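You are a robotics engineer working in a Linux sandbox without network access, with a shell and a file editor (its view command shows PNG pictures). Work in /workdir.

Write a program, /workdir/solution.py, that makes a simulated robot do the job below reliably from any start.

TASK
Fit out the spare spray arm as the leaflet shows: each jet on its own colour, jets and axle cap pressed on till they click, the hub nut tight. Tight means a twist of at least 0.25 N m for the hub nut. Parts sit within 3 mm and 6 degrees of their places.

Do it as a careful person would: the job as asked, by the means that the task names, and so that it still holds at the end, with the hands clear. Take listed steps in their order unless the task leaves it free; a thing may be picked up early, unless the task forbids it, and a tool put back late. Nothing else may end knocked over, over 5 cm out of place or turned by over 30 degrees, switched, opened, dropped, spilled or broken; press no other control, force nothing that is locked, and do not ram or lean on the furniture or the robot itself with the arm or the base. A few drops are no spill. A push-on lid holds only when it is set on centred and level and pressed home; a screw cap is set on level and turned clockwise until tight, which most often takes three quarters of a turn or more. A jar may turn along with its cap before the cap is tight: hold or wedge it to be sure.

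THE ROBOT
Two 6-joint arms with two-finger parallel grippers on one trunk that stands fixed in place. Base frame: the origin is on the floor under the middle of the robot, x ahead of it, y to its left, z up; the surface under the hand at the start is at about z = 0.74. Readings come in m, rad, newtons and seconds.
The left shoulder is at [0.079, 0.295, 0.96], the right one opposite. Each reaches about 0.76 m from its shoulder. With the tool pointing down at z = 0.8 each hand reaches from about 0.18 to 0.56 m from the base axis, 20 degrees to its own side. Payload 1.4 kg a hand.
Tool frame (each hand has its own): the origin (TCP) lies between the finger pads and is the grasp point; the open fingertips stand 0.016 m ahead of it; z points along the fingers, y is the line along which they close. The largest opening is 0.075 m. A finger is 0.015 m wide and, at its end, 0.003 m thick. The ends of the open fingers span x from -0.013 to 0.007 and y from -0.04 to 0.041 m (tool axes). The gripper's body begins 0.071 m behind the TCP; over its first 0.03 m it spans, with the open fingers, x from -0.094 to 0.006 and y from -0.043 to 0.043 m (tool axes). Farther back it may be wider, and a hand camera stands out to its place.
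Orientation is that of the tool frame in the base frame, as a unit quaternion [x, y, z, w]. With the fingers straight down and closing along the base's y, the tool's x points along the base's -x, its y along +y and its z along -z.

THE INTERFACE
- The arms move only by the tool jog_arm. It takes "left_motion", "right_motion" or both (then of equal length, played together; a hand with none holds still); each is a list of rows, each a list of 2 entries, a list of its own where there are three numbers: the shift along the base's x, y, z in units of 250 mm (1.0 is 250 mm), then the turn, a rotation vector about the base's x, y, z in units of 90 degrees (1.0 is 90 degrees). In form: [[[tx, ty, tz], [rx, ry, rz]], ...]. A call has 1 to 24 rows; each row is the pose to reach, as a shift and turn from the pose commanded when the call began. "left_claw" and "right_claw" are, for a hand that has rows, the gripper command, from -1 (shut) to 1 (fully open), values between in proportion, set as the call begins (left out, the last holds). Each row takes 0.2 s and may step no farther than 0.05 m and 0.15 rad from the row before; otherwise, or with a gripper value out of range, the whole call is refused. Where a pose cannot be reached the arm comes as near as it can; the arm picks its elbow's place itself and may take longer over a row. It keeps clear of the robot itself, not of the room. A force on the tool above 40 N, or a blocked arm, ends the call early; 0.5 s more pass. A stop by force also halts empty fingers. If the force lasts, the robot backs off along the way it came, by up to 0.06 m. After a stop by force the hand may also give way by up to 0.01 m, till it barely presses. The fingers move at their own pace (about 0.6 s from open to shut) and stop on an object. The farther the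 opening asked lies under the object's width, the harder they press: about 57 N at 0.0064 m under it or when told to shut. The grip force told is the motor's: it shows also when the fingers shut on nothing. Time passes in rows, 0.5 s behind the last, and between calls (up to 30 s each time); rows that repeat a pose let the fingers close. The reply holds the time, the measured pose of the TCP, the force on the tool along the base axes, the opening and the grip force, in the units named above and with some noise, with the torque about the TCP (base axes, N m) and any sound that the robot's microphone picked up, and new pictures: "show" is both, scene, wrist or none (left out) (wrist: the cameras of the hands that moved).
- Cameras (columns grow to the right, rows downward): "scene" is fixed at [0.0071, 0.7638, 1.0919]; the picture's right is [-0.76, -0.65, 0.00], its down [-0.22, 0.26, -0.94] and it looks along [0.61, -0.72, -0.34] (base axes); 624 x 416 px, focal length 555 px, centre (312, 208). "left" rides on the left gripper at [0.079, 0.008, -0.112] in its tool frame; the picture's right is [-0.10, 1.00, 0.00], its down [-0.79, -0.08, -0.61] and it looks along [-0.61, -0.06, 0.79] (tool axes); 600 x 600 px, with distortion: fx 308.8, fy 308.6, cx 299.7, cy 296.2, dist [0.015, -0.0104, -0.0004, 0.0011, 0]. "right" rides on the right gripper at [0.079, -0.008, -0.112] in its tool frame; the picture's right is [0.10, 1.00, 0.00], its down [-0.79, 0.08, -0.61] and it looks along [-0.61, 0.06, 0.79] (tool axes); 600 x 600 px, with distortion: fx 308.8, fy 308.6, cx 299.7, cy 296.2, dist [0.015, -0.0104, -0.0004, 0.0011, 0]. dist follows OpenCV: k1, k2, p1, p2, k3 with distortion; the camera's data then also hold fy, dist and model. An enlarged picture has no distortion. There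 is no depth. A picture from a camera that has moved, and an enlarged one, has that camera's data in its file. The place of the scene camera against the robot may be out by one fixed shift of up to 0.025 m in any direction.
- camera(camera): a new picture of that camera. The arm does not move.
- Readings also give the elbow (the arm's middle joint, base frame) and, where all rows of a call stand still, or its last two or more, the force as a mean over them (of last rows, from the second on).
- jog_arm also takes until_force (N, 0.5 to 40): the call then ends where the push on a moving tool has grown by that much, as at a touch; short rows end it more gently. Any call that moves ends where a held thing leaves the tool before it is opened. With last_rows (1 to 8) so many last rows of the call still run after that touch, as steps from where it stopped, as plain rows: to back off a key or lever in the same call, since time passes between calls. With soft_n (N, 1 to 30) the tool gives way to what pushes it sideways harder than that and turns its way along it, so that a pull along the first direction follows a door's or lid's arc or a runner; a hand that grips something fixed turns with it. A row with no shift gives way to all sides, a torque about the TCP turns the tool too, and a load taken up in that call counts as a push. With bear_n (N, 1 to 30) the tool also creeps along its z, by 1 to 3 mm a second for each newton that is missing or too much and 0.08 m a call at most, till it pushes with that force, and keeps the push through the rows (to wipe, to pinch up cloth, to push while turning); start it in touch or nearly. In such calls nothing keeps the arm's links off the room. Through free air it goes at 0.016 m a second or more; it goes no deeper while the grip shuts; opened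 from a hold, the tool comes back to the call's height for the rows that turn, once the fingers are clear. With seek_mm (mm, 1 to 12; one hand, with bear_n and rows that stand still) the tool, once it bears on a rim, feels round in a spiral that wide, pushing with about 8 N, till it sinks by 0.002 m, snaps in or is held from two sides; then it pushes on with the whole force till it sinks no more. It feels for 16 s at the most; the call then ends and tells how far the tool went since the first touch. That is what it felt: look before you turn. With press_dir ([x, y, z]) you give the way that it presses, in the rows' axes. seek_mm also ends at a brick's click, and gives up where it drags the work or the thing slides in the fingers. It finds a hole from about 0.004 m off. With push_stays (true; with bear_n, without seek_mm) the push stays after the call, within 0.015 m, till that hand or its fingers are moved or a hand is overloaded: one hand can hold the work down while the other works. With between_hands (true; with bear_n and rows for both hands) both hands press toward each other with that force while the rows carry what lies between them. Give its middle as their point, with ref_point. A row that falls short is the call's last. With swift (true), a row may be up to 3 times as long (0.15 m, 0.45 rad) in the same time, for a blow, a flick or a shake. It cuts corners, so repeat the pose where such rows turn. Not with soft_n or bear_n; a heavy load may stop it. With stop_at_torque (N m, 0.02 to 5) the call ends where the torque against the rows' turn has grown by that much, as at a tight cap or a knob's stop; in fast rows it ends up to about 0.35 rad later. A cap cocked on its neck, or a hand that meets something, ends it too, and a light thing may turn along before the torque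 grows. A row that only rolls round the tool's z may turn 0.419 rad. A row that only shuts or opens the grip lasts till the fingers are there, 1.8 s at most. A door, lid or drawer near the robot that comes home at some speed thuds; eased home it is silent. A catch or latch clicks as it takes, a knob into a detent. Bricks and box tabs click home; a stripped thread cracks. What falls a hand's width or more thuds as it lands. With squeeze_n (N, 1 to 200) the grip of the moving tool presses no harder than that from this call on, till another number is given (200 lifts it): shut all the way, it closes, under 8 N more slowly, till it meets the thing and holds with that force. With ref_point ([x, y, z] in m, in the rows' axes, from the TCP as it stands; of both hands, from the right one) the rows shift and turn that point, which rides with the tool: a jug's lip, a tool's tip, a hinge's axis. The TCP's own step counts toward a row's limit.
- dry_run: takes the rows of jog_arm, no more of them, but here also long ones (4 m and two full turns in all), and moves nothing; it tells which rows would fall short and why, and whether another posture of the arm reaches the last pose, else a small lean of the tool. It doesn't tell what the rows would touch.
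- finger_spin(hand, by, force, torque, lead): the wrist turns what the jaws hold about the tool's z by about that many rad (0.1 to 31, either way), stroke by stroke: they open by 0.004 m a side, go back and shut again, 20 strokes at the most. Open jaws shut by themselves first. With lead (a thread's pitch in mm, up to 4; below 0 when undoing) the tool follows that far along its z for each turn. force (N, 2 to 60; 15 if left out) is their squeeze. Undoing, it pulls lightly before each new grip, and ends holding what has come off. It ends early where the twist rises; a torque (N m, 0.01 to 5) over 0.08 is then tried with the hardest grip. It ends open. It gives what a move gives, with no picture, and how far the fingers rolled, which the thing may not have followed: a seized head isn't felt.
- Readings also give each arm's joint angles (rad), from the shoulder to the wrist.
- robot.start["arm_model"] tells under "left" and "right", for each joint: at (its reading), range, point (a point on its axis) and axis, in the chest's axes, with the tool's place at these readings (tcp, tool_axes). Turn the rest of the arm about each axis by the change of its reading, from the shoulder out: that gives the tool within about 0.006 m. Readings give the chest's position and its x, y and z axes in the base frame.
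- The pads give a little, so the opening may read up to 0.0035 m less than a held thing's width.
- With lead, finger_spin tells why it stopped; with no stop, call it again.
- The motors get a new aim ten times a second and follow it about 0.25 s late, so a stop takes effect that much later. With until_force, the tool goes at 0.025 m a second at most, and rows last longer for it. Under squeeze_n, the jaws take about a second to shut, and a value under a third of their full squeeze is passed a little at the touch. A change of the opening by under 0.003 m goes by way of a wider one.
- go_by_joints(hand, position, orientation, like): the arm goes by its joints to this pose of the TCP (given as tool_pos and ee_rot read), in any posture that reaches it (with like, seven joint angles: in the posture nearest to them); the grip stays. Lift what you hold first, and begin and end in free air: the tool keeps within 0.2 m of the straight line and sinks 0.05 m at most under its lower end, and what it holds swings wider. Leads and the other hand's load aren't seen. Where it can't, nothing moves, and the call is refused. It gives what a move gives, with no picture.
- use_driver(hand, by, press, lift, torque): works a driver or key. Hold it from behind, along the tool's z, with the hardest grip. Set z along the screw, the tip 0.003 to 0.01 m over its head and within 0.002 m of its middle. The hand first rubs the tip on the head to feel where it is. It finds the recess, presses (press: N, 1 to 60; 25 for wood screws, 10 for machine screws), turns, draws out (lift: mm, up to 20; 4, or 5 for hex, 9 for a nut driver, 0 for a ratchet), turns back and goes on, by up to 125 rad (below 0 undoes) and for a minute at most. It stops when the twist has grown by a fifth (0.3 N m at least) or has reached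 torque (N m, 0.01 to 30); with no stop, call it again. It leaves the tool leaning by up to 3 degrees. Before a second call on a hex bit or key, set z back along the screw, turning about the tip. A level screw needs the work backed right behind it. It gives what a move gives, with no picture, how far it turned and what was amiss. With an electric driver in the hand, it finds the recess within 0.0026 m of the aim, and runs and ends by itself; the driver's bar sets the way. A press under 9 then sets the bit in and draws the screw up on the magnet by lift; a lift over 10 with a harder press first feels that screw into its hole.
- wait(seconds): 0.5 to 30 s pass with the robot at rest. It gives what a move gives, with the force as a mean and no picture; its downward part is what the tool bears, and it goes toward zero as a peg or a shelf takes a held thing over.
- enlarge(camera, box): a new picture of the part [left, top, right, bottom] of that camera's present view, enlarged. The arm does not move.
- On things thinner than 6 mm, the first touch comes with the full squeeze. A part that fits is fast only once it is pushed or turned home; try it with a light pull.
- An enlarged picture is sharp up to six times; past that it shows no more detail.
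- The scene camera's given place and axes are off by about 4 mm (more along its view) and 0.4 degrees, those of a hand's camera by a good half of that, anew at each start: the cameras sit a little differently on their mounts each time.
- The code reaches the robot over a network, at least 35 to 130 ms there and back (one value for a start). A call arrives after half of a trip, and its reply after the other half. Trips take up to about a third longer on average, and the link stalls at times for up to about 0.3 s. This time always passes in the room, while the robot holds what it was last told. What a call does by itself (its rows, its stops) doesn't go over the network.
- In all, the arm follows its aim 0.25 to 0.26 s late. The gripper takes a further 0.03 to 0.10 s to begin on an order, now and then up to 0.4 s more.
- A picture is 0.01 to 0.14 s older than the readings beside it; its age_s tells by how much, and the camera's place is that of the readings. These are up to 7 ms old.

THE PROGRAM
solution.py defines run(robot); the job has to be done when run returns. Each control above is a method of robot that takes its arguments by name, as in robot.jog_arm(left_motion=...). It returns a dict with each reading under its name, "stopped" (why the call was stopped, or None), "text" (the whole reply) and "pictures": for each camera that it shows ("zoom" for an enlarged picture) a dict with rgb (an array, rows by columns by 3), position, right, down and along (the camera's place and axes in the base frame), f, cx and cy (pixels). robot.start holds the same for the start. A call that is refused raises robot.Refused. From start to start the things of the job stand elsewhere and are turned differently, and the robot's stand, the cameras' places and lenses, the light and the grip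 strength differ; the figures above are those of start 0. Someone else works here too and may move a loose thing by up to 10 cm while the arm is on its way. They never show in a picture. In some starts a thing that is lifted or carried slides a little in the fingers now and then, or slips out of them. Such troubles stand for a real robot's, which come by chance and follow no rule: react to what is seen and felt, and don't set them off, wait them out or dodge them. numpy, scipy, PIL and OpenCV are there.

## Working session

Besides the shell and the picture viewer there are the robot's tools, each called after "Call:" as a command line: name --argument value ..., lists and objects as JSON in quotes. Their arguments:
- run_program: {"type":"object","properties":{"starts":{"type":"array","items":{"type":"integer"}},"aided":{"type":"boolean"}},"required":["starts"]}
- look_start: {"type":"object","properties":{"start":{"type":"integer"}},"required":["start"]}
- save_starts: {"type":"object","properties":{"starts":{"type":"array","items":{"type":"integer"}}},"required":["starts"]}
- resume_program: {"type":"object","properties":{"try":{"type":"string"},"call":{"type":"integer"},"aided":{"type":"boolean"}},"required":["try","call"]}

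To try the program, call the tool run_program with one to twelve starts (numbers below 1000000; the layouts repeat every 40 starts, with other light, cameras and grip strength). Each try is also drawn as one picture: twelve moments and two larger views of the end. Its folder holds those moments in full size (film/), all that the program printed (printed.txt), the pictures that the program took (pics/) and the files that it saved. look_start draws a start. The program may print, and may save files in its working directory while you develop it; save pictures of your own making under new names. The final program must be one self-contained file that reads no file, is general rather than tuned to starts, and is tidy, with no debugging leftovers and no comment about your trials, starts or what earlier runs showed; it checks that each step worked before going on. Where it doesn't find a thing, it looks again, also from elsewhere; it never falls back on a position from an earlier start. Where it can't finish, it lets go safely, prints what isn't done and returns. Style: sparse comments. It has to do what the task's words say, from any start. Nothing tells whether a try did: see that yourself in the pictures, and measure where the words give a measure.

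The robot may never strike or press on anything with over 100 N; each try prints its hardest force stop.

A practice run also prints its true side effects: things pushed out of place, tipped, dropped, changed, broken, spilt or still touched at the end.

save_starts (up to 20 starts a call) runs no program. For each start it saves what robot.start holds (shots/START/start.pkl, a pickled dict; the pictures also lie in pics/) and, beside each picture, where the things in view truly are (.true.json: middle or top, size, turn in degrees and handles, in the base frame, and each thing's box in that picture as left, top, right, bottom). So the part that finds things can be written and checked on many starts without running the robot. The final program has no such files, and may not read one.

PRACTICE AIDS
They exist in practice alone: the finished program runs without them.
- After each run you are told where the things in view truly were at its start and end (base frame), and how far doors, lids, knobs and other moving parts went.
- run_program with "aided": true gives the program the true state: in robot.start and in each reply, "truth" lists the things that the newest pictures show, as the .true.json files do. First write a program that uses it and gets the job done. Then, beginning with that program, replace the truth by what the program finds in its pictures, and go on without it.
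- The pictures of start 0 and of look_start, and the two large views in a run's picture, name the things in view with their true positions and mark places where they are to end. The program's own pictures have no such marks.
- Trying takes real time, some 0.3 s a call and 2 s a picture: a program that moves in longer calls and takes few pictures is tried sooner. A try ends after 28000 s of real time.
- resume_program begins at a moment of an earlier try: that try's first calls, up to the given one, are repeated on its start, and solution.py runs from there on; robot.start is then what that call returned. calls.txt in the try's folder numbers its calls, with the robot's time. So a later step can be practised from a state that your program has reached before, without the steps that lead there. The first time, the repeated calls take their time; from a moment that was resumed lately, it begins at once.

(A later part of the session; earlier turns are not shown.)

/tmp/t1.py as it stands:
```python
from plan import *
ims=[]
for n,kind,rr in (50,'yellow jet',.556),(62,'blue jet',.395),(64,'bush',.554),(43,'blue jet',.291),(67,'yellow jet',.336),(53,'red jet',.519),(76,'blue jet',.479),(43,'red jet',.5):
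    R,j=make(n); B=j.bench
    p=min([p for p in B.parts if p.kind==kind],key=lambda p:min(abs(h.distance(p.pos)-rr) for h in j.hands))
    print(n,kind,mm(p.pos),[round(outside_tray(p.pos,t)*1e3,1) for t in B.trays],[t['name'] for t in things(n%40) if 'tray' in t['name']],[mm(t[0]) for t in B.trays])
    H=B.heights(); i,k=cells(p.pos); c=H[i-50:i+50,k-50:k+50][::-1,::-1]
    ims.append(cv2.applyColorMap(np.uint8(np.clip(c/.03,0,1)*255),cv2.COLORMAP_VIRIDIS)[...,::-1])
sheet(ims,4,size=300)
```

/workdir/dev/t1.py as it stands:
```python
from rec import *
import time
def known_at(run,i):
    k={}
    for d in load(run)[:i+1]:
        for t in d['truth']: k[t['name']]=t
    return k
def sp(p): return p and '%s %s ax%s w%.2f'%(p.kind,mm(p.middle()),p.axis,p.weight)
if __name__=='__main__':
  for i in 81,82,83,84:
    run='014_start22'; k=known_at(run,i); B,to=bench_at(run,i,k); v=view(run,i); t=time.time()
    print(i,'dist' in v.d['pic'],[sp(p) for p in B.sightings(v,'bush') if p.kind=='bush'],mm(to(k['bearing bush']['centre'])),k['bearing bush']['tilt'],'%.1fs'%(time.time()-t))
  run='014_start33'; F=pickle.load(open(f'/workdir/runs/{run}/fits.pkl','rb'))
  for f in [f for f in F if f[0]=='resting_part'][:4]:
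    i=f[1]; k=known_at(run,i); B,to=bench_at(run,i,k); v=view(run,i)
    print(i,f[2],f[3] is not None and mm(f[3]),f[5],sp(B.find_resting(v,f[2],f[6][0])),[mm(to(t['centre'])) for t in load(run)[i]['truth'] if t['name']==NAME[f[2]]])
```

```bash
cd /workdir; cat src/c_vision.py
```

```text
# ---------------------------------------------------------------- pictures

class View:
    """A hand camera's picture together with the pose of the tool that took it."""

    def __init__(self, picture, tool, mount, gap, gains):
        self.raw = picture["rgb"]
        self.balance(gains)
        self.size = np.array(self.rgb.shape[1::-1])
        self.focal = np.array([picture["f"], picture.get("fy", picture["f"])])
        self.centre = np.array([picture["cx"], picture["cy"]])
        self.dist = np.array(picture.get("dist", np.zeros(5)), float)
        self.gap = gap
        self.mount = mount
        self.set_tool(tool)
        self.hidden = np.zeros(self.rgb.shape[:2], np.uint8)
        root = np.array([(-94, 0, -68), (10, 0, -68), (10, 34, -58)]) * MM
        for sign in 1, -1:
            for piece in FINGER[:5], np.vstack([FINGER[[0, 4, 5]], root]):
                self.hide((piece + [0, gap / 2, 0]) * [1, sign, 1] @ tool[1].T + tool[0], 1.5 * MM)
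        self.hide(grid([-0.096, 0.012], [-0.045, 0.045], [-0.064, -0.14]) @ tool[1].T + tool[0], MM)

    def balance(self, gains):
        self.rgb = np.minimum(self.raw * np.float32(gains), 255)

    def set_tool(self, tool):
        self.tool = tool
        self.pos, self.rot = tool[0] + tool[1] @ self.mount[0], tool[1] @ self.mount[1]

    def depth(self, points):
        return (points - self.pos) @ self.rot[:, 2]

    def scale(self, points):
        """Pixels per metre."""
        return self.focal[0] / np.maximum(self.depth(points), 0.01)

    def project(self, points):
        c = (points - self.pos) @ self.rot
        z = np.maximum(c[..., 2], 0.005)
        x, y = c[..., 0] / z, c[..., 1] / z
        r = np.minimum(x * x + y * y, 2.5)
        k1, k2, p1, p2, k3 = self.dist
        gain = 1 + r * (k1 + r * (k2 + r * k3)) + 2 * (p1 * y + p2 * x).clip(-0.1, 0.1)
        return np.stack([x * gain + p2 * r, y * gain + p1 * r], -1) * self.focal + self.centre

    def on_level(self, pixels, z):
        lens = np.array([[self.focal[0], 0, self.centre[0]], [0, self.focal[1], self.centre[1]], [0, 0, 1]])
        flat = cv2.undistortPoints(np.asarray(pixels, float).reshape(-1, 1, 2), lens, self.dist)[:, 0]
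        rays = np.c_[flat, np.ones(len(flat))] @ self.rot.T
        return self.pos + rays * ((z - self.pos[2]) / np.minimum(rays[:, 2:], -1e-3))

    def footprint(self, cell):
        """Grid lines over the part of the table that is seen steeply enough."""
        pixels = grid(*[np.linspace(4, size - 5, 20) for size in self.size])
        points = self.on_level(pixels, TABLE)
        points = np.vstack([points[self.sees(points)], self.pos, self.pos + 0.02])
        return [np.arange(low, high, cell) for low, high in zip(points.min(0), points.max(0))][:2]

    def from_above(self, xs, ys, z):
        """The picture laid on a level grid, and where it is valid."""
        points = grid(xs, ys, [z]).reshape(len(xs), len(ys), 3)
        return self.sample(self.project(points)), self.sees(points)

    def sees(self, points):
        distance = norm(points - self.pos, axis=-1)
        return (self.shows(self.project(points)) & (self.depth(points) > 0.55 * distance) & ~behind_plate(points, self.pos)
                & (self.pos[2] - points[..., 2] > 0.8 * distance * np.minimum(1, distance / 0.8)))

    def hide(self, points, margin):
        hull = cv2.convexHull(np.round(self.project(points)).astype(np.int32))
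        cv2.fillConvexPoly(self.hidden, hull, 1)
        cv2.polylines(self.hidden, [hull], True, 1, 1 + int(2 * margin * self.scale(points.mean(0))))

    def hide_part(self, shape, pos, axis):
        """Masks a part but for what shows through its bore."""
        before = self.hidden.copy()
        self.hide(shape.hull(pos, axis), MM)
        if shape.bore > 5 * MM:
            through = np.ones_like(before)
            for z in 0, shape.height:
                rim = self.project(circle(shape.bore - 0.8 * MM, z, 24)[0] @ swing(UP, axis).T + pos)
                through &= cv2.fillConvexPoly(0 * before, np.round(rim).astype(np.int32), 1)
            self.hidden = np.where(through, before, self.hidden)

    def without(self, hulls, margin):
        """A copy of the view in which these point hulls are masked."""
        view = copy(self)
        view.hidden = self.hidden.copy()
        for hull in hulls:
            if self.depth(hull).min() > 0.03:
                view.hide(hull, margin)
        return view

    def shows(self, pixels):
        inside = ((pixels > 2) & (pixels < self.size - 3)).all(-1)
        at = np.clip(np.round(pixels), 0, self.size - 1).astype(int)
        return inside & (self.hidden[at[..., 1], at[..., 0]] == 0)

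    def sample(self, pixels):
        at = np.clip(pixels, -9, 9999).astype(np.float32).reshape(-1, *pixels.shape[-2:])
        got = cv2.remap(self.rgb, at, None, cv2.INTER_LINEAR, borderMode=cv2.BORDER_REPLICATE)
        return got.reshape(*pixels.shape[:-1], 3)

    def edge_normals(self, points, tangents):
        pixels = self.project(points)
        along = unit(self.project(points + 1e-4 * tangents) - pixels)
        return pixels, np.c_[-along[:, 1], along[:, 0]]

    def contrast(self, inner, outer, tints):
        """Edge strength, about 1 for a faint edge; where a tint is given, the drop of that tint outward."""
        plain = norm(inner - outer, axis=-1) / (0.25 * np.sqrt((inner + outer).sum(-1) + 120))
        if tints is None:
            return plain
        return np.where(tints.any(1)[:, None], ((inner - outer) * tints[:, None]).sum(-1) / 10, plain)

    def try_shifts(self, points, tangents, tints, doubt, skin=None, kind=None):
        """Shifts across the view, and how well edges and a coloured skin lie on the picture with each."""
        pixels, normals = self.edge_normals(points, tangents)
        scale = np.median(self.scale(points))
        reach = max(3, doubt * scale)
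        step = max(1.0, reach / 12)
        shifts = grid(*[np.arange(-int(reach / step), int(reach / step) + 1) * step] * 2)
        at = pixels[:, None] + shifts
        side = normals[:, None] * step
        strength = self.contrast(self.sample(at - side), self.sample(at + side), tints)
        scores = (np.sqrt(strength.clip(0, 12)) * self.shows(at)).mean(0)
        if kind:
            at = self.project(skin)[:, None] + shifts
            scores *= 0.2 + (likeness(self.sample(at), kind) * self.shows(at)).mean(0)
        return shifts @ self.rot[:, :2].T / scale, scores * (1 - 0.08 * (norm(shifts, axis=1) / reach) ** 2)

    def edge_offsets(self, pixels, normals, tints, reach):
        """How far along each normal the best edge lies, and its strength."""
        steps = np.arange(-reach - 2.5, reach + 2.51, 0.5)
        strip = gaussian_filter1d(self.sample(pixels[:, None] + steps[:, None] * normals[:, None]), 1, axis=1)
        strength = self.contrast(strip[:, 3:-5], strip[:, 5:-3], tints)
        steps = steps[4:-4]
        mid, before, after = strength[:, 1:-1], strength[:, :-2], strength[:, 2:]
        peaks = np.where((mid > before) & (mid >= after), mid, 0)
        pick = np.arange(len(pixels)), (peaks / (1 + (steps[1:-1] / reach) ** 2)).argmax(1)
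        bend = np.minimum(before[pick] - 2 * mid[pick] + after[pick], -1e-6)
        return steps[1:-1][pick[1]] + np.clip(0.25 * (before[pick] - after[pick]) / bend, -1, 1), peaks[pick]


class Fit:
    """A rigid model laid on the edges of a view; spread is the doubt in its turn and position along axes."""

    def __init__(self, view, model, pos, rot, spread, reaches, start=None, blur=0.35, axes=np.eye(3)):
        axes = np.kron(np.eye(2), axes)
        prior = axes / np.square(spread) @ axes.T
        self.pos, self.rot = start or (pos, rot)
        for reach in reaches:
            points, tangents, tints = model((view.pos - self.pos) @ self.rot)
            self.points = points @ self.rot.T + self.pos
            pixels, normals = view.edge_normals(self.points, tangents @ self.rot.T)
            offsets, strength = view.edge_offsets(pixels, normals, tints, reach)
            self.shown = view.shows(pixels)
            trust = np.clip(strength - 0.5, 0, 1) * self.shown
            slope = np.stack([((view.project(self.points + e) - pixels) * normals).sum(1)
                              for e in np.eye(3) * 1e-5], 1) * 1e5
            jacobian = np.c_[np.cross(self.points - self.pos, slope), slope]
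            away = np.r_[turn_of(self.rot @ rot.T), self.pos - pos]
            width, misfit = max(blur, reach / 4), offsets
            for _ in range(5):
                weights = trust / (1 + (misfit / width) ** 2) / (3 * width) ** 2
                self.covariance = np.linalg.inv(jacobian.T * weights @ jacobian + prior)
                step = self.covariance @ (jacobian.T @ (weights * offsets) - prior @ away)
                misfit = offsets - jacobian @ step
            self.pos, self.rot = self.pos + step[3:], turn(step[:3]) @ self.rot
        self.agrees = (trust > 0.3) & (np.abs(misfit) < 2.2 * width)
        self.support = self.agrees.sum() / max(self.shown.sum(), 1)


def fit_part(view, kind, pos, axis, doubt, spread, post=0.0, axes=np.eye(3)):
    """Looks for a part within doubt of pos; quality tells how well outline and colour agree."""
    shape, rot, scale = SHAPES[kind], swing(UP, axis), view.scale(pos)
    eye = (view.pos - pos) @ rot
    points, tangents, skin = (p @ rot.T for p in (*shape.edges(eye, post), shape.skin(eye)))
    deep = min(doubt, 3 * spread[5])
    depths = np.linspace(-deep, deep, 1 + 2 * int(deep * scale * shape.radius / view.depth(pos) / 2))
    trials = []
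    for at in pos + unit(pos - view.pos) * (depths - depths.mean())[:, None]:
        shifts, scores = view.try_shifts(points + at, tangents, None, doubt, skin + at, kind)
        scores *= (np.abs((at + shifts - pos) @ axes) / spread[3:] < 4).all(1)
        trials.append((scores.max(), at + shifts[scores.argmax()]))
    start = max(trials, key=lambda t: t[0])[1]
    fine = max(1.5, (0.45 * MM + shape.rough) * scale)
    fit = Fit(view, lambda eye: (*shape.edges(eye, post), None), pos, rot, spread,
              (fine + 0.7 * MM * scale, fine + 0.3 * MM * scale, fine, fine), (start, rot),
              max(0.45, shape.rough * scale), axes)
    fit.colour, fit.distinct = looks(view, kind, fit.pos, fit.rot)
    over_own_colour = shape is JET and pos[2] > TABLE + DECK - 3 * MM
    fit.quality = fit.colour * (fit.support if over_own_colour else (0.3 + 0.7 * fit.support) * fit.distinct)
    return fit


def looks(view, kind, pos, rot):
    """How far a part's place has its colour, and how far it differs from what lies around it, from 0 to 1."""
    shape = SHAPES[kind]
    skin = view.project(shape.skin((view.pos - pos) @ rot) @ rot.T + pos)
    hull, ways = view.project(shape.hull(pos, rot[:, 2])), circle(1, 0, 32)[0][:, :2]
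    outline, step = hull[(hull @ ways.T).argmax(0)], ways * (1.2 + 1.2 * MM * view.scale(pos))
    shown = view.shows(outline + step) & view.shows(outline - step)
    if shown.sum() < 8 or not view.shows(skin).any():
        return 0.0, 0.0
    inner, outer = view.sample(outline - step)[shown], view.sample(outline + step)[shown]
    differs = 1 - likeness(outer, kind)
    if kind in ("seal", "bush", "nut", "cap"):
        differs = ramp(norm(np.log((inner + 8) / (outer + 8)), axis=1), 0.08, 0.25)
    colour = likeness(view.sample(skin)[view.shows(skin)], kind).mean()
    enough = 0.4 if view.scale(pos) > 3500 else 0.6
    return ramp(colour, 0.05, enough) * min(1, 0.5 + shown.mean()), ramp(differs.mean(), 0.3, 0.9)


def best_of(fits, least):
    best = max(fits, key=lambda fit: fit.quality)
    return best if best.quality > least else None


def resting_part(view, kind, middle, levels):
    """A loose part near middle, upright on one of the levels or toppled on the last, or None."""
    shape = SHAPES[kind]
    fits = []
    for doubt in 0.012, 0.004:
        fits += [fit_part(view, kind, np.r_[middle[:2], z], UP, doubt, [0.005] * 3 + [0.02, 0.02, 0.003], z - levels[-1])
                 for z in levels]
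        upright = best_of(fits, 0.3)
        if upright is None:
            break
        if upright.quality > 0.9:
            return upright
        middle = upright.pos
    for tilt, heading in np.vstack([[180, 0]] * (not shape.reversible) + [grid(shape.tilts, np.arange(0, 360, 30))]) * DEG:
        axis = about_z(heading) @ [np.sin(tilt), 0, np.cos(tilt)]
        pos = middle - axis * shape.height / 2
        pos[2] += levels[-1] - shape.hull(pos, axis)[:, 2].min()
        fits.append(fit_part(view, kind, pos, axis, 0.006, [0.15 if tilt < 3 else 0.005] * 3 + [0.02, 0.02, 0.002]))
        fits[-1].quality -= 0.08
    return best_of(fits, 0.6)


def held_part(view, kind, pos, axis):
    """A part between the fingers, which may have slid or swung there, or None."""
    tool = view.tool[1]
    fits = [fit_part(view, kind, pos, axis, 0.004, [0.015, 0.05, 0.015, 0.003, 0.0003, 0.003], axes=tool)]
    if fits[0].quality < 0.85:
        half = SHAPES[kind].height / 2
        for angle in np.arange(-36, 37, 12) * DEG:
            swung = turn(tool[:, 1] * angle) @ axis
            fits.append(fit_part(view, kind, pos + (axis - swung) * half, swung, 0.008,
                                 [0.04, 0.1, 0.04, 0.004, 0.0003, 0.004], axes=tool))
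            fits[-1].quality -= 0.04
    return best_of(fits, 0.55)


def part_on_post(view, kind, seat, travel):
    """A part that is on a post, at most travel above its seat, or None."""
    fits = [fit_part(view, kind, seat + UP * rise, UP, 0.002, [0.03] * 3 + [0.0005, 0.0005, 0.004], 0.03)
            for rise in np.arange(0, travel + 0.002, 0.003)]
    for fit in fits:
        fit.quality *= norm((fit.pos - seat)[:2]) < 0.003 and fit.pos[2] > seat[2] - 0.004
    return best_of(fits, 0.6)


def arm_edges(eye, seats):
    """The coloured rings, the dark mouths of bare stubs and hub, and the parts that are on."""
    filled = [seat for seat in seats if seat.filled]
    edges = []
    if all(seat.kind != "nut" for seat in filled):
        edges.append((*circle(MOUTH_RADIUS, HUB_TOP, 40), HUB, TINTS["dark"]))
    for seat in seats:
        if seat.shape is JET:
            toward = np.arctan2(*(eye[:2] - seat.xy)[::-1])
            edges.append((*circle(RING_RADIUS, DECK, toward + np.linspace(-2.1, 2.1, 28)), seat.xy, TINTS[seat.kind]))
            edges.append((*circle(DOT_RADIUS, STUB_TOP, 0 if seat.filled else 12), seat.xy, TINTS["dark"]))
        if seat.filled and seat.kind != "nut":
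            points, tangents = seat.shape.edges(eye - np.r_[seat.xy, seat.level], 0.03)
            every = 1 + len(points) // int(3 * seat.shape.radius / MM)
            edges.append((points[::every] + seat.level * UP, tangents[::every], seat.xy, (0, 0, 0)))
    points, tangents, tints = (np.vstack(e) for e in zip(*[(p + np.r_[xy, 0], t, 0 * p + tint)
                                                          for p, t, xy, tint in edges]))
    seen = np.ones(len(points), bool)
    for seat in filled:
        near = norm(points[:, :2] - seat.xy, axis=1) < 4 * seat.shape.radius
        seen[near] &= ~seat.shape.covers(points[near] - np.r_[seat.xy, seat.level], eye - np.r_[seat.xy, seat.level])
    for xy, radius, top in POSTS:
        seen &= ~behind_post(points - np.r_[xy, 0], eye - np.r_[xy, 0], radius, top - MM)
    return points[seen], tangents[seen], tints[seen]


def fit_arm(view, pos, rot, seats, tilt_doubt, doubt=6 * MM):
    """The spray arm near a known pose, or None."""
    model = arm_edges((view.pos - pos) @ rot, seats)
    points, tangents, tints = model[0] @ rot.T + pos, model[1] @ rot.T, model[2]
    shown = view.shows(view.project(points))
    if shown.sum() < 45:
        return None
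    shifts, scores = view.try_shifts(points[shown], tangents[shown], tints[shown], doubt)
    fit = Fit(view, lambda eye: model, pos, rot, [tilt_doubt] * 2 + [0.06] + [0.02] * 3,
              (6, 5, 4, 2.5, 1.5, 1.5), (pos + shifts[scores.argmax()], rot))
    return fit if fit.agrees.sum() >= 40 and fit.support > 0.5 else None


def camera_shift(views):
    """How far a hand camera sits off its given place, from the outline of the open fingers."""
    points, tangents = [], []
    for sign in 1, -1:
        corners = (FINGER + [0, views[0].gap / 2, 0]) * [1, sign, 1]
        for a, b, count in zip(corners, corners[1:], (14, 5, 2, 10, 12)):
            t = (np.arange(count)[:, None] + 1) / (count + 1)
            points.append(a + t * (b - a))
            tangents.append(unit(b - a) + 0 * t)
    points, tangents = np.vstack(points), np.vstack(tangents)
    found = []
    for view in views:
        pos, rot = view.tool
        hidden, view.hidden = view.hidden, 0 * view.hidden
        trials = []
        for at in pos + view.rot[:, 2] * np.arange(-10, 11, 2)[:, None] * MM:
            shifts, scores = view.try_shifts(points @ rot.T + at, tangents @ rot.T, None, 5.5 * MM)
            trials.append((scores.max(), at + shifts[scores.argmax()]))
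        start = max(trials, key=lambda t: t[0])[1]
        fit = Fit(view, lambda eye: (points, tangents, None), pos, rot, [1e-5] * 3 + [0.004] * 3,
                  (4, 2.5, 1.5, 1.5), (start, rot))
        found.append((pos - fit.pos) @ rot)
        view.hidden = hidden
    return np.median(found, axis=0)


def ramp(values, zero, one):
    return np.clip((values - zero) / (one - zero), 0, 1)


def likeness(rgb, kind):
    """How well colours suit a kind of thing, from 0 to 1."""
    black = kind in ("seal", "cap")  # these take on the hue of what they mirror
    logs = np.log(rgb + (40 if black else 8))
    red, yellow, light = logs[..., 0] - logs[..., 1], logs[..., 1] - logs[..., 2], logs.max(-1)
    glare = ramp(light, 5.42, 5.54)
    if kind == "red jet":
        return ramp(red - yellow, 0.28, 0.5) * ramp(red, 0.5, 0.7)
    if kind == "blue jet":
        return ramp(-yellow - red, 0.35, 0.7) * ramp(-yellow, 0.1, 0.3)
    if kind == "yellow jet":
        return ramp(yellow - red, 0.35, 0.55) * ramp(yellow - 2.2 * red, 0, 0.2) * ramp(red, -0.2, -0.1)
    if kind == "washer":
        return ramp(yellow, 0.5, 0.65) * ramp(red - 0.3 * yellow + 0.15 * glare, -0.02, 0.1) * ramp(light, 4.3, 4.8)
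    if kind == "disc":
        return ramp(-red, 0.2, 0.45) * ramp(yellow, 0, 0.2)
    if kind == "bush":
        return ramp(red, 0.24, 0.14) * ramp(yellow + 0.06 * glare, -0.03, 0.04) * ramp(yellow, 0.45, 0.3) * ramp(light, 4.4, 4.95)
    if kind == "wood":
        return ramp(red, 0.2, 0.3) * ramp(red - yellow, 0.45, 0.3) * ramp(red - yellow, -0.15, -0.05)
    grey = ramp(np.abs(red), 0.26, 0.14) * ramp(np.abs(yellow), 0.32, 0.2)
    if kind == "nut":
        return grey * ramp(light, 5.5, 5.2)
    if black:
        return grey * ramp(light, 5.05, 4.6)
    return grey


def body_colours(view, pos, rot):
    pixels = view.project(grid([-0.01, 0.01], np.arange(-0.2, 0.201, 0.01), [DECK]) @ rot.T + pos)
    return view.sample(pixels)[view.shows(pixels)]


def white_balance(views, arm):
    """Gains that give the spray arm's body its slightly bluish grey."""
    colours = np.vstack([body_colours(view, *arm) for view in views]) + 8
    gains = [0.97, 1, 1.05] / np.median(colours / colours[:, 1:2], axis=0)
    return np.minimum(gains / gains.min(), 1.4)


def spot_rings(view):
    """Kinds and places, as complex numbers, of coloured rings and jets on a grey ground."""
    kinds, grey = sorted(set(STUB_KINDS)), likeness(view.rgb, "grey")
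    tints = cv2.GaussianBlur(np.log(view.rgb + 40) @ np.float32([TINTS[kind] for kind in kinds]).T, (0, 0), 0.7)
    lines = cv2.morphologyEx(tints, cv2.MORPH_TOPHAT, np.ones((7, 7)))
    for i, kind in enumerate(kinds):
        mask = (lines[..., i] >= lines.max(-1).clip(0.13)) | (likeness(view.rgb, kind) > 0.15)
        mask = cv2.dilate(np.uint8(mask & (view.hidden == 0)), np.ones((5, 5)))
        for x, y, w, h, _ in cv2.connectedComponentsWithStats(mask)[2][1:]:
            at = view.on_level([x + w / 2 - 0.5, y + h / 2 - 0.5], TABLE + DECK)[0]
            ground = grey[max(0, y - 3):y + h + 3, max(0, x - 3):x + w + 3]
            if 0.01 < (max(w, h) - 4) / view.scale(at) < 0.045 and ground.mean() > 0.25:
                yield kind, complex(at[0], at[1])


def spot_arm(view, seats):
    """The spray arm anywhere in a view, found by the pattern of its rings, or None."""
    spots = list(spot_rings(view))
    places = np.array([place for _, place in spots])
    suits = np.array([[kind == wanted for kind, _ in spots] for wanted in STUB_KINDS])
    model, pairs = STUBS[:, 0] + 1j * STUBS[:, 1], np.argwhere(suits)
    guesses = []
    for i, a in pairs:
        for j, b in pairs[pairs[:, 0] > i]:
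            gain = (places[a] - places[b]) / (model[i] - model[j])
            if 0.82 < abs(gain) < 1.2:
                origin = places[a] - gain * model[i]
                misses = np.where(suits, np.abs((origin + gain * model)[:, None] - places), 1).min(1)
                guesses.append((np.maximum(0, 1 - (misses / 0.012) ** 2).sum() - 2 * abs(abs(gain) - 1), origin, gain))
    fits = []
    for score, origin, gain in sorted(guesses, key=lambda guess: -guess[0])[:8]:
        deck = view.pos + (np.array([origin.real, origin.imag, TABLE + DECK]) - view.pos) / abs(gain)
        fit = score > 2.4 and fit_arm(view, deck - DECK * UP, about_z(np.angle(gain)), seats, 0.06)
        if fit and fit.agrees.sum() > 90 and fit.support > 0.75:
            if (likeness(body_colours(view, fit.pos, fit.rot), "grey") - 0.5).sum() > 0:
                fits.append(fit)
    return max(fits, key=lambda fit: fit.agrees.sum() * fit.support, default=None)


def spot_parts(view, allowed, wanted):
    """Kinds and places of round things of the right size and colour; the wanted kind need not look round."""
    cell = 2 * MM
    xs, ys = view.footprint(cell)
    ways = circle(1, 0, 16)[0][:, :2]
    rims, layers = [], [view.from_above(xs, ys, TABLE + level * MM) for level in (2, 9, 16)]
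    for top, valid in layers:
        gx, gy = np.gradient(cv2.GaussianBlur(np.log(top + 16), (0, 0), 0.6), axis=(0, 1))
        xx, xy, yy = (gx * gx).sum(-1), (gx * gy).sum(-1), (gy * gy).sum(-1)
        slopes = np.sqrt(np.abs([c * c * xx + 2 * c * s * xy + s * s * yy for c, s in ways[:8].tolist()]))
        edges = np.sqrt(ramp(slopes - np.roll(slopes, 4, 0), 0.025, 0.3)) * valid
        rims.append(np.array([cv2.dilate(e, np.ones((3, 3))) for e in edges]))
    rims = np.max(rims, axis=0)
    distance = norm(grid(*[np.arange(-19, 20)] * 2), axis=1).reshape(39, 39) * cell
    zone = allowed(grid(xs, ys)).reshape(len(xs), len(ys))
    for kind, shape in SHAPES.items():
        outline = np.mean([np.roll(rims[i % 8], -np.round(way * (shape.radius - 0.5 * MM) / cell).astype(int), (0, 1))
                           for i, way in enumerate(ways)], axis=0)
        face = (distance < shape.radius - 2 * MM) & (distance > shape.bore + MM)
        around = (distance > shape.radius + 4 * MM) & (distance < shape.radius + 10 * MM)
        top, valid = layers[2 if shape.reversible else 1]
        suits = cv2.filter2D(likeness(top, kind) * valid, -1, face / face.sum() - 0.4 * around / around.sum())
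        score = cv2.GaussianBlur((outline + 0.4 * (kind == wanted)) * suits, (0, 0), 0.8) * zone
        peaks = np.argwhere((score > 0.22) & (score == cv2.dilate(score, np.ones((11, 11)))))
        for i, j in sorted(peaks, key=lambda p: -score[tuple(p)])[:4]:
            yield kind, np.array([xs[i], ys[j]])
```

```bash
cd /workdir; cat src/e_hand.py
```

```text
# ---------------------------------------------------------------- arms

class Setback(Exception):
    """A step did not work out."""


class Calibration:
    """Kalman filter over the errors of both robot arms and the spray arm's place on the table."""

    def __init__(self):
        self.state = np.r_[ERROR_MEAN, ERROR_MEAN, 0.5, 0, 0]
        self.covariance = np.diag(np.r_[ERROR_SPREAD, ERROR_SPREAD, 1, 1, 3] ** 2)

    @staticmethod
    def span(side):
        return slice(0, 15) if side > 0 else slice(15, 30)

    def errors(self, side):
        return self.state[self.span(side)]

    def arm_pose(self, state=None):
        x, y, yaw = (self.state if state is None else state)[30:]
        return np.array([x, y, TABLE]), about_z(yaw)

    def loosen_arm(self, shift):
        self.covariance[30:, 30:] += np.diag([shift, shift, 4 * shift]) ** 2

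    def update(self, side, reading, view, fit):
        """Takes in a sighting of the spray arm; returns its pose as that hand now finds it."""
        seen_pos, seen_rot = (fit.pos - view.tool[0]) @ view.tool[1], view.tool[1].T @ fit.rot

        def misfit(state):
            pos, rot = true_pose(*reading, side, state[self.span(side)])
            arm_pos, arm_rot = self.arm_pose(state)
            return np.r_[turn_of(rot @ seen_rot @ arm_rot.T), pos + rot @ seen_pos - arm_pos]

        for moved in 0, 0.004, 0.1:
            self.loosen_arm(moved)
            state = self.state.copy()
            state[32] += wrap(np.arctan2(fit.rot[1, 0], fit.rot[0, 0]) - state[32])
            for _ in range(2):
                left = misfit(state)
                slope = np.stack([(misfit(state + e) - left) * 1e5 for e in np.eye(33) * 1e-5], 1)
                play = slope[:, self.span(side)][:, :6] * BACKLASH
                noise = 2 * fit.covariance + play @ play.T + np.diag([1e-3] * 3 + [3e-4] * 3) ** 2
                weight = np.linalg.inv(slope @ self.covariance @ slope.T + noise)
                surprise = left + slope @ (self.state - state)
                gain = self.covariance @ slope.T @ weight
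                state = self.state - gain @ surprise
            if surprise @ weight @ surprise < 25:
                break
        keep = np.eye(33) - gain @ slope
        self.state, self.covariance = state, keep @ self.covariance @ keep.T + gain @ noise @ gain.T
        left = misfit(state)
        left -= 2 * fit.covariance @ np.linalg.solve(noise, left)
        pos, rot = self.arm_pose()
        return pos + left[3:], turn(left[:3]) @ rot


Stance = namedtuple("Stance", "yaw lean slide roll", defaults=(0.0, 0.0))


def grip_pose(spot, yaw, lean, slide=0.0, roll=0.0):
    """The tool's pose for a grip round the plumb line through spot, its lowest corner at that height."""
    rot = tool_rotation(yaw, lean) @ about_z(roll)
    if lean >= 0:
        corner, short = FINGER[3] * [1, 0, 1], np.interp(lean / DEG, [0, 20, 35, 45], [6.9, 3.5, 1, 0])
    else:
        corner, short = FINGER[1], np.interp(lean / DEG, [-35, -20, 0], [0, -3.5, -7.2])
    return spot + about_z(yaw)[:, 0] * (slide - short * MM) - rot @ corner, rot


def pad_rise(lean, slide):
    """How far above its lowest corner a pad may begin to bear on the part."""
    pos, rot = grip_pose(np.zeros(3), 0, lean, slide)
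    along, _, up = (FINGER[[4, 3, 1, 0]] @ rot.T + pos).T
    along[[0, 3]] = min(along[0], along[1] - 1e-6), max(along[3], along[2] + 1e-6)
    return np.interp([-2 * MM, 2 * MM], along, up).max()


def raised(pose, by):
    return pose[0] + UP * by, pose[1]


class Hand:
    """One arm. Its poses are true ones unless they are called motor poses."""

    def __init__(self, robot, name, calibration):
        self.robot, self.name, self.calibration = robot, name, calibration
        self.side = 1 if name == "left" else -1
        self.sounds = ""
        self.read(robot.start)
        self.command = self.reading
        self.camera_shift, self.gains = np.zeros(3), np.ones(3)
        self.mounts = []
        self.load = None
        self.wide = self.view_of(robot.start["pictures"][name])

    def read(self, reply):
        def get(key):
            return np.array(reply[f"{self.name}_{key}"])

        self.reply = reply
        self.reading = get("tool_pos"), Rotation.from_quat(get("ee_rot")).as_matrix()
        self.force, self.moment = get("contact_force"), get("moment")
        self.gap = float(get("finger_gap"))
        self.sounds += " ".join(line for line in reply["text"].splitlines() if line.startswith("heard"))

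    def pose(self):
        return true_pose(*self.reading, self.side, self.calibration.errors(self.side))

    def at(self, point):
        pos, rot = self.pose()
        return pos + rot @ point

    def motor(self, pos, rot):
        return motor_pose(pos, rot, self.side, self.calibration.errors(self.side))

    def leeway(self, pos, rot):
        return leeway(*self.motor(pos, rot), self.side)

    def strain(self, *poses):
        """The cost of coming near the arm's limits; infinite beyond them."""
        slack, stop, gap = np.min([self.leeway(*pose) for pose in poses], axis=0)
        return (np.interp(slack / MM, [0.3, 3, 7, 15, 35], [3, 1.5, 0.6, 0.2, 0], np.inf)
                + np.interp(stop, [0, 0.1], [0.3, 0], np.inf) + np.interp(gap / MM, [0, 10, 25], [4, 0.6, 0], np.inf))

    def distance(self, point):
        return norm((point - shoulder(self.side))[..., :2], axis=-1)

    def outline(self, gaps):
        """Points on the fingers, the gripper's body and its camera, in the tool's frame."""
        fingers = [(x, sign * (gap / 2 / MM + np.interp(z, [-45, -12, 16], [20, 7, 2.5])), z)
                   for z in (15.9, 13, 10.5, 8, 5.5, 3, 0, -3, -8, -16, -25, -35, -45) for gap in gaps for sign in (1, -1)
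                   for x in np.linspace(-7.7 + 0.8 * (z - 15.9), 6.4, 5)]
        body = np.vstack([grid(np.linspace(-94, 8, 7), np.linspace(-half, half, 7), [z]) for half, z in ((60, -60), (45, -100))])
        motor = grid([-76, -44, -12], [-32, 0, 32], [-135, -170, -200])
        pos, rot = self.mount()
        camera = (grid(*[np.linspace(-12.5, 12.5, 4)] * 3) - [0, 0, 12]) * MM @ rot.T + pos
        return np.vstack([np.vstack([fingers, body, motor]) * MM, camera])

    def carried(self):
        """The load in the base frame."""
        return Part(self.load.kind, self.at(self.load.pos), self.pose()[1] @ self.load.axis)

    def holds(self):
        return self.load is not None and self.gap > 0.6 * self.load.width

    def view_of(self, picture):
        pos, rot = self.reading
        axes = Rotation.from_matrix(np.array([picture[k] for k in ("right", "down", "along")]).T).as_matrix()
        self.mounts.append(np.r_[(picture["position"] - pos) @ rot, turn_of(rot.T @ axes)])
        self.reading = pos, axes @ self.mount()[1].T
        view = View(picture, self.pose(), self.mount(), self.gap, self.gains)
        view.hand, view.reading = self, self.reading
        return view

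    def mount(self):
        mount = np.median(self.mounts[:40], axis=0)
        return mount[:3] + self.camera_shift, turn(mount[3:])

    def correct(self, view):
        """Brings an older view up to the present calibration."""
        view.mount = self.mount()
        view.balance(self.gains)
        view.set_tool(true_pose(*view.reading, self.side, self.calibration.errors(self.side)))
        return view

    def look(self):
        return self.view_of(self.robot.camera(camera=self.name)["pictures"][self.name])

    def look_closely(self, point, radius):
        self.wide.set_tool(self.pose())
        half = int(np.clip(radius * self.wide.scale(point), 50, 200))
        middle = np.clip(self.wide.project(point), half, self.wide.size - half).astype(int)
        box = np.r_[middle - half, middle + half].tolist()
        return self.view_of(self.robot.enlarge(camera=self.name, box=box)["pictures"]["zoom"])

    def rows(self, poses):
        return [[((p - self.command[0]) / 0.25).tolist(), (turn_of(r @ self.command[1].T) * 2 / np.pi).tolist()]
                for p, r in poses]

    def play(self, poses, opening=None, **options):
        """Runs through motor poses; returns why it was stopped, or None."""
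        if opening is not None:
            options[self.name + "_claw"] = float(np.clip(opening / 0.0375 - 1, -1, 1))
        for i in range(0, len(poses), 24):
            batch = poses[i:i + 24]
            try:
                self.read(self.robot.jog_arm(**{self.name + "_motion": self.rows(batch)}, **options))
            except self.robot.Refused as refusal:
                raise Setback(f"a move was refused: {refusal}") from refusal
            stopped = self.reply["stopped"] or ("out of reach" if "out of reach" in self.reply["text"] else None)
            self.command = self.reading if stopped or "bear_n" in options else batch[-1]
            if stopped:
                return stopped
        return None

    def glide(self, goals, step=0.03, swivel=0.12, **options):
        """Straight moves from one motor pose to the next."""
        return self.play([pose for start, end in zip([self.command] + goals, goals)
                          for pose in pace(start, end, self.side, step, swivel)], **options)

    def go(self, *poses, **options):
        """Straight moves that begin in free air."""
        if (norm(self.reading[0] - self.command[0]) > 5 * MM
                or norm(turn_of(self.reading[1] @ self.command[1].T)) > 1.5 * DEG):
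            self.command = self.reading
        stopped = self.glide([self.motor(*pose) for pose in poses], **options)
        self.check_load()
        if stopped and norm(self.pose()[0] - poses[-1][0]) > 6 * MM:
            raise Setback(f"the {self.name} hand was stopped: {stopped}")

    def check_load(self):
        if self.load and not self.holds():
            raise Setback(f"the {self.load.kind} is not in the fingers")

    def shift(self, by, **options):
        return self.glide([(self.command[0] + by, self.command[1])], **options)

    def grip(self, opening, **options):
        return self.play([self.command], opening, **options)

    def sag(self):
        """How far the tool is held up above its command."""
        return self.reading[0][2] - self.command[0][2]

    def bears(self, force=7):
        push, sag = self.force[2], self.sag() / MM
        return push > force and sag > 3 or push > force + 5 and sag > 1.5 or sag > force + 2

    def lower(self, point, goal, step, force=7, until=None):
        """Sinks a point of the tool's frame to goal in short steps; False if it is held up before."""
        for _ in range(60):
            miss = goal - self.at(point)
            if miss[2] > -0.7 * MM or until and until():
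                return True
            if self.bears(force) or self.shift(np.r_[0.6 * miss[:2].clip(-0.004, 0.004), max(miss[2], -step)]):
                break
        return False

    def ease_off(self):
        if self.sag() > 3 * MM or self.bears():
            self.shift(self.reading[0] - self.command[0] + UP * (0.2 * self.sag() - 1.5 * MM))

    def nearest_in_reach(self, pos, rot, slack=0.012, gap=0.012):
        outward = about_z(bearing(pos, self.side))[:, 0]
        for _ in range(2):
            pos = pos - outward * max(0, slack - self.leeway(pos, rot)[0])
        for by in np.arange(0, 0.13, 0.005):
            for way in AHEAD, outward, -outward:
                if (self.leeway(pos + by * way, rot) > [0, 0, gap]).all():
                    return pos + by * way, rot
        return pos, rot

    def route(self, goal, room):
        """Poses that lead up, round the shoulder over what is in the way and down to goal."""
        points = self.outline([max(self.gap, 0.03)])
        if self.load:
            points = np.vstack([points, self.load.hull()])
        ends = self.pose(), goal
        states = np.array([[bearing(pos, self.side), self.distance(pos), pos[2], *yaw_and_lean(rot)] for pos, rot in ends])
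        states[:, 3] = states[:, 0] + wrap(states[:, 3] - states[:, 0])
        count = 2 + int(max(norm(goal[0] - ends[0][0]) / 0.025, norm(states[1, 3:] - states[0, 3:]) / 0.11))
        routes = []
        for bow in 0, 0.04, 0.08, 0.13, 0.2:
            poses = []
            for t in np.linspace(0, 1, count):
                heading, radius, z, yaw, lean = states[0] + t * (states[1] - states[0])
                pos = shoulder(self.side) * [1, 1, 0] + about_z(heading) @ [radius - bow * np.sqrt(4 * t * (1 - t)), 0, z]
                poses.append((pos, tool_rotation(yaw, lean)))
            poses[0], poses[-1] = ends
            clouds = [points @ rot.T + pos for pos, rot in poses]
            level = max(room.level_under(cloud) for cloud in clouds)
            lifts = [max(0, level - cloud[:, 2].min()) for cloud in clouds]
            costs = [room.cost(cloud + UP * lift) for cloud, lift in zip(clouds, lifts)]
            routes.append((max(costs) + bow, [raised(pose, lift) for pose, lift in zip(poses, lifts)]))
            if max(costs) <= max(costs[0], costs[-1]):
                break
        poses = min(routes, key=lambda r: r[0])[1]
        slacks = [max(self.leeway(*poses[i])[0], min(self.leeway(*ends[i])[0], 0.015)) for i in (0, -1)]
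        slacks = np.linspace(*np.clip(slacks, 0.001, 0.05) ** 0.5, count) ** 2
        return [self.nearest_in_reach(*pose, slack, 0.02) for pose, slack in zip(poses, slacks)] + [goal]

    def travel(self, goal, room, **options):
        self.go(*self.route(goal, room), **options)

    def vantage(self, point, height, room, aside=0.0):
        """A pose from which the camera has a clear view of a point on the table, or None."""
        yaw, points = bearing(point, self.side) + aside, self.outline([0.075])
        best = 0.8, None
        for slant, off_axis in grid(np.arange(-20, 53, 8), [14, 7]) * DEG:
            eye = point + height * (UP - np.tan(slant) * about_z(yaw)[:, 0])
            rot = tool_rotation(yaw, slant - off_axis)
            pos = eye - rot @ self.mount()[0]
            cost = 0.8 * (slant - 21 * DEG) ** 2 - 0.1 * off_axis + self.strain((pos, rot))
            if cost < best[0] and eye[0] > 0.195 and not room.cost(points @ rot.T + pos):
                best = cost, (pos, rot)
        return best[1]

    def stances(self, spot, gaps, room, leans, yaws=None, slides=(0.0,), roll=0.0, rise=0.02,
                pose_of=grip_pose, drawback=lambda stance: 0):
        """For each lean the best way to stand at spot, as (cost, stance), the best first."""
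        heading, points = bearing(spot, self.side), self.outline(gaps)
        yaws = heading + np.arange(-110, 111, 10) * DEG if yaws is None else np.array(yaws)
        turns = np.array([about_z(yaw).T for yaw in yaws])
        found = []
        for lean in leans:
            options, best = [], (np.inf, None)
            for slide in slides:
                pos, rot = pose_of(spot, 0, lean, slide, roll)
                costs = (room.cost((points @ rot.T + pos - spot) @ turns + spot) + drawback(Stance(yaws, lean, slide))
                         + 0.4 * wrap(yaws - 0.7 * heading) ** 2 + 4 * (lean - 8 * DEG) ** 2)
                options += [(cost, Stance(yaw, lean, slide, roll)) for cost, yaw in zip(costs, yaws)]
            for cost, stance in sorted(options):
                if cost > best[0]:
                    break
                pose = pose_of(spot, *stance)
                if (leeway(*pose, self.side) > [-0.03, -0.15, -0.035]).all():
                    best = min(best, (cost + self.strain(pose, raised(pose, rise)), stance), key=lambda b: b[0])
            found += [best] * (best[1] is not None)
        return sorted(found)
```

```bash
cd /workdir; export OMP_NUM_THREADS=1 OPENBLAS_NUM_THREADS=1; python3 dev/rf.py 3 400 025_start28:81,83,85; cat dev/rf.py; cat dev/lib.py; cat dev/lg.sh; cat dev/sum.sh
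```

```text
025_start28 81 held_part bush expected [ 508.5 -164.2  804.5] was [ 506.9 -164.3  801.5] now (array([ 506.9, -164.3,  801.5]), array([0.21, 0.04, 0.98]), array([0.61, 0.51, 1.  , 1.  ]))
025_start28 83 held_part bush expected [ 507.5 -164.6  803.8] was [ 507.3 -164.3  806.7] now (array([ 507.3, -164.3,  806.7]), array([-0.2 , -0.03,  0.98]), array([0.62, 0.95, 0.68, 1.  ]))
025_start28 85 held_part bush expected [ 508.7 -164.9  806.3] was False now (array([ 508.4, -164.7,  806.4]), array([-0.01,  0.  ,  1.  ]), array([0.56, 0.98, 0.56, 1.  ]))
# rf.py COLS SIZE run:ids  refit close views with present code and draw
from t1 import *
ims=[];labels=[]
for a in sys.argv[3:]:
    run,ids=a.split(':'); F=pickle.load(open(f'/workdir/runs/{run}/fits.pkl','rb'))
    for i in map(int,ids.split(',')):
        tag,_,kind,pos,rot,q,a=[f for f in F if f[1]==i][0]; v=view(run,i); f=globals()[tag](v,kind,*a)
        print(run,i,tag,kind,'expected',mm(a[0]),'was',pos is not None and mm(pos),'now',f and (mm(f.pos),f.rot[:,2],np.array([f.quality,f.support,f.colour,f.distinct])))
        ims.append(draw(v,[f] if f else [])); labels.append('%s:%d'%(run,i))
sheet(ims,int(sys.argv[1]),size=int(sys.argv[2]),labels=labels)
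import sys,glob,pickle
sys.path.insert(0,'/workdir/dev')
for _f in sorted(glob.glob('/workdir/src/*.py')): exec(compile(open(_f).read(),_f,'exec'))
from sheet import sheet
from truth import things
np.set_printoptions(precision=2, suppress=True, linewidth=200)
def mm(v): return np.round(np.asarray(v)*1e3,1)
_C={}
def load(run):
    if run not in _C: _C[run]=pickle.load(open(f'/workdir/runs/{run}/views.pkl','rb'))
    return _C[run]
from vw import img
_G={}
def gains(run,h):
    if (run,h) not in _G:
        V=load(run); ids=[i for i in range(min(len(V)-1,18)) if V[i]['hand']==h][-3:]; _G[run,h]=white_balance([view(run,i,1) for i in ids],V[ids[-1]+1]['arm'])
    return _G[run,h]
def view(run,i,raw=0):
    d=load(run)[i]; v=View({**d['pic'],'rgb':img(run,i)},d['tool'],d['mount'],d['gap'],np.ones(3) if raw else gains(run,d['hand'])); v.d=d; return v
def draw(v,fits,crop=None):
    im=v.rgb.astype(np.uint8).copy()
    for f in fits:
        for p,a,s in zip(v.project(f.points),f.agrees,f.shown):
            cv2.circle(im,tuple(np.round(p*8).astype(int).tolist()),10,(0,255,0) if a else (255,0,0) if s else (0,128,255),-1,cv2.LINE_AA,3)
    return im
NAME={'seal':'hub seal','bush':'bearing bush','nut':'hub nut','washer':'thrust washer','disc':'spray disc','cap':'axle cap','red jet':'red spray jet','blue jet':'blue spray jet','yellow jet':'yellow spray jet'}
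def offline(run,n=None):
    vs=[view(run,i) for i in range(n or len(load(run)))]; cal=Calibration()
    for h,sd in(('left',1),('right',-1)):
        w=[v for v in vs if v.d['hand']==h]; sh=camera_shift(w)
        for v in w:
            v.side=sd; v.mount=(v.mount[0]+sh,v.mount[1]); v.set_tool(true_pose(*v.d['reading'],sd,cal.errors(sd))); f=spot_arm(v,Bench(cal).seats)
            if f and f.agrees.sum()>100 and f.support>.7: cal.update(sd,v.d['reading'],v,f)
    for v in vs: v.set_tool(true_pose(*v.d['reading'],v.side,cal.errors(v.side)))
    return vs,cal
def truth_in(cal,start):
    T=things(start%40); a=[t for t in T if t['name']=='spare spray arm'][0]; p,r=cal.arm_pose(); R=r@about_z(-(a['yaw']+90)*DEG)
    return [dict(t,pos=(p+R@(np.r_[t['centre'][:2],TABLE]-np.r_[a['centre'][:2],TABLE]))[:2]) for t in T]
#!/bin/bash
# lg.sh RUN 'from' 'to' [width] : part of a log
sed -E "s/,? ?'stops so far[^']*'//; s/ +\[\]$//; s/ lag(\([^)]*\)) \([^)]*\)/ lag\1/; s/ M\([^)]*\)//" /workdir/runs/$1/log.txt | awk "/$2/{f=1} f{print} f&&/$3/&&NR>n+1&&s{exit} f{s=1}" | cut -c1-${4:-220}
#!/bin/bash
# sum.sh NNN : one block per start
for d in /workdir/runs/$1_*; do echo "== $(basename $d) $(grep -E '^(DONE|END)' $d/log.txt | tr '\n' ' ') setdowns $(grep -c '>set_down' $d/log.txt) pushfail $(grep -cE 'push_home.*= False' $d/log.txt) again $(grep -c '>press_again' $d/log.txt) noarm $(grep -cE 'sight_arm v[0-9]{2,3} = None' $d/log.txt)"; grep -E '^(SETBACK|CRASH|[A-Za-z]*Error)' $d/log.txt | sed -E 's/SETBACK in //; s/\([-0-9.,]*\)//g' | cut -c1-${3:-140} | head -${2:-5}; done
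```

View /tmp/s.png

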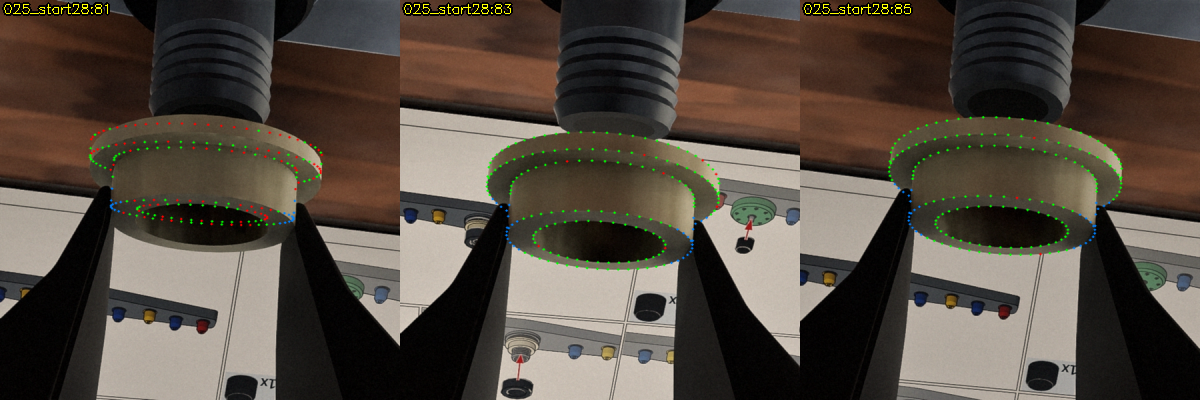

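```bash
cd /workdir; cat dev/exam.py; cat dev/t1.py; cat dev/ed.py; grep -n "held_part bush\|measure_load" runs/025_start28/log.txt | sed -n 1,40p | cut -c1-200 | grep -n bush
```

```text
# replay close views: resting_part / held_part / part_on_post
from t1 import *
def one(run):
    F=pickle.load(open(f'/workdir/runs/{run}/fits.pkl','rb')); V=load(run); out=[]; seen=set(); cnt=collections.Counter()
    for tag,i,kind,pos,rot,q,a in F:
        if 'dist' in V[i]['pic'] or i in seen or tag not in TAGS or (KINDS and kind not in KINDS): continue
        seen.add(i); cnt[tag,kind]+=1
        if cnt[tag,kind]>4: continue
        v=view(run,i); k=known_at(run,i)
        if 'spare spray arm' not in k: continue
        B,to=bench_at(run,i,k); T=[(to(t['centre']),t['tilt']) for t in V[i]['truth'] if t['name']==NAME[kind]]
        if tag=='resting_part': f=resting_part(v.without(B.walls_before(v,a[0]),MM),kind,*a)
        else: f=globals()[tag](v,kind,*a)
        near=min([(norm((c-a[0])[:2]),t) for c,t in T]+[(1,0)])
        out.append((run,i,tag,kind,near[0],near[1],q,f and (f.quality,f.support,f.colour,f.distinct,np.arccos(min(1,f.rot[2,2]))/DEG,pos is not None and norm(f.pos-pos))))
    return out
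if __name__=='__main__':
    runs=[r.split('/')[-1] for a in sys.argv[1].split(',') for r in sorted(glob.glob(f'/workdir/runs/{a}*')) if '014_start33' not in r]
    TAGS=sys.argv[2].split(',') if len(sys.argv)>2 else ['resting_part','held_part','part_on_post']; KINDS=sys.argv[3].split(',') if len(sys.argv)>3 else []
    cv2.setNumThreads(1)
    O=sum(multiprocessing.Pool(2).map(one,runs,1),[])
    for tag in TAGS:
        for k in SHAPES:
            o=[o for o in O if o[2]==tag and o[3]==k and o[4]<.022]
            if o: print(tag[:4],k,len(o),'none',sum(x[7] is None for x in o),'low',np.sort([x[7][0] for x in o if x[7]])[:5],'moved',np.sort([x[7][5]*1e3 for x in o if x[7]])[::-1][:2])
    for o in O:
        if (o[4]<.022 and (o[7] is None or o[7][0]<.8 or o[7][5]>.003 or o[2]=='resting_part' and abs(o[7][4]-o[5])>15)) or (o[4]>=.022 and o[7]): print('FALSE' if o[4]>=.022 else '',o[0],o[1],o[2][:4],o[3],'d%.0f tilt%d was %.2f'%(o[4]*1e3,o[5],o[6]),o[7] and np.array(o[7][:5]))
from rec import *
import time
def known_at(run,i):
    k={}
    for d in load(run)[:i+1]:
        for t in d['truth']: k[t['name']]=t
    return k
def sp(p): return p and '%s %s ax%s w%.2f'%(p.kind,mm(p.middle()),p.axis,p.weight)
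if __name__=='__main__':
  for i in 81,82,83,84:
    run='014_start22'; k=known_at(run,i); B,to=bench_at(run,i,k); v=view(run,i); t=time.time()
    print(i,'dist' in v.d['pic'],[sp(p) for p in B.sightings(v,'bush') if p.kind=='bush'],mm(to(k['bearing bush']['centre'])),k['bearing bush']['tilt'],'%.1fs'%(time.time()-t))
  run='014_start33'; F=pickle.load(open(f'/workdir/runs/{run}/fits.pkl','rb'))
  for f in [f for f in F if f[0]=='resting_part'][:4]:
    i=f[1]; k=known_at(run,i); B,to=bench_at(run,i,k); v=view(run,i)
    print(i,f[2],f[3] is not None and mm(f[3]),f[5],sp(B.find_resting(v,f[2],f[6][0])),[mm(to(t['centre'])) for t in load(run)[i]['truth'] if t['name']==NAME[f[2]]])
import glob
def sub(old, new):
    hits=[p for p in glob.glob('/workdir/src/*.py') if old in open(p).read()]
    assert len(hits)==1 and open(hits[0]).read().count(old)==1, (len(hits), old)
    s=open(hits[0]).read(); open(hits[0],'w').write(s.replace(old,new))
def span(start, end, new):
    hits=[p for p in glob.glob('/workdir/src/*.py') if start in open(p).read()]
    assert len(hits)==1 and open(hits[0]).read().count(start)==1, (len(hits), start)
    s=open(hits[0]).read(); i=s.index(start); j=s.index(end,i+1) if end else len(s)
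    open(hits[0],'w').write(s[:i]+new+s[j:])
10:407: measure_load R = None bush(12.0,0.1,21.9)(-0.79,0.01,-0.62) w1.00
11:411: measure_load R = None bush(9.8,0.2,19.9)(-0.64,-0.00,-0.77) w1.00
12:415:SETBACK in measure_load R : the bush sits badly in the fingers t467
13:445: measure_load R = None bush(1.1,0.2,21.7)(-0.08,-0.00,-1.00) w1.00
```

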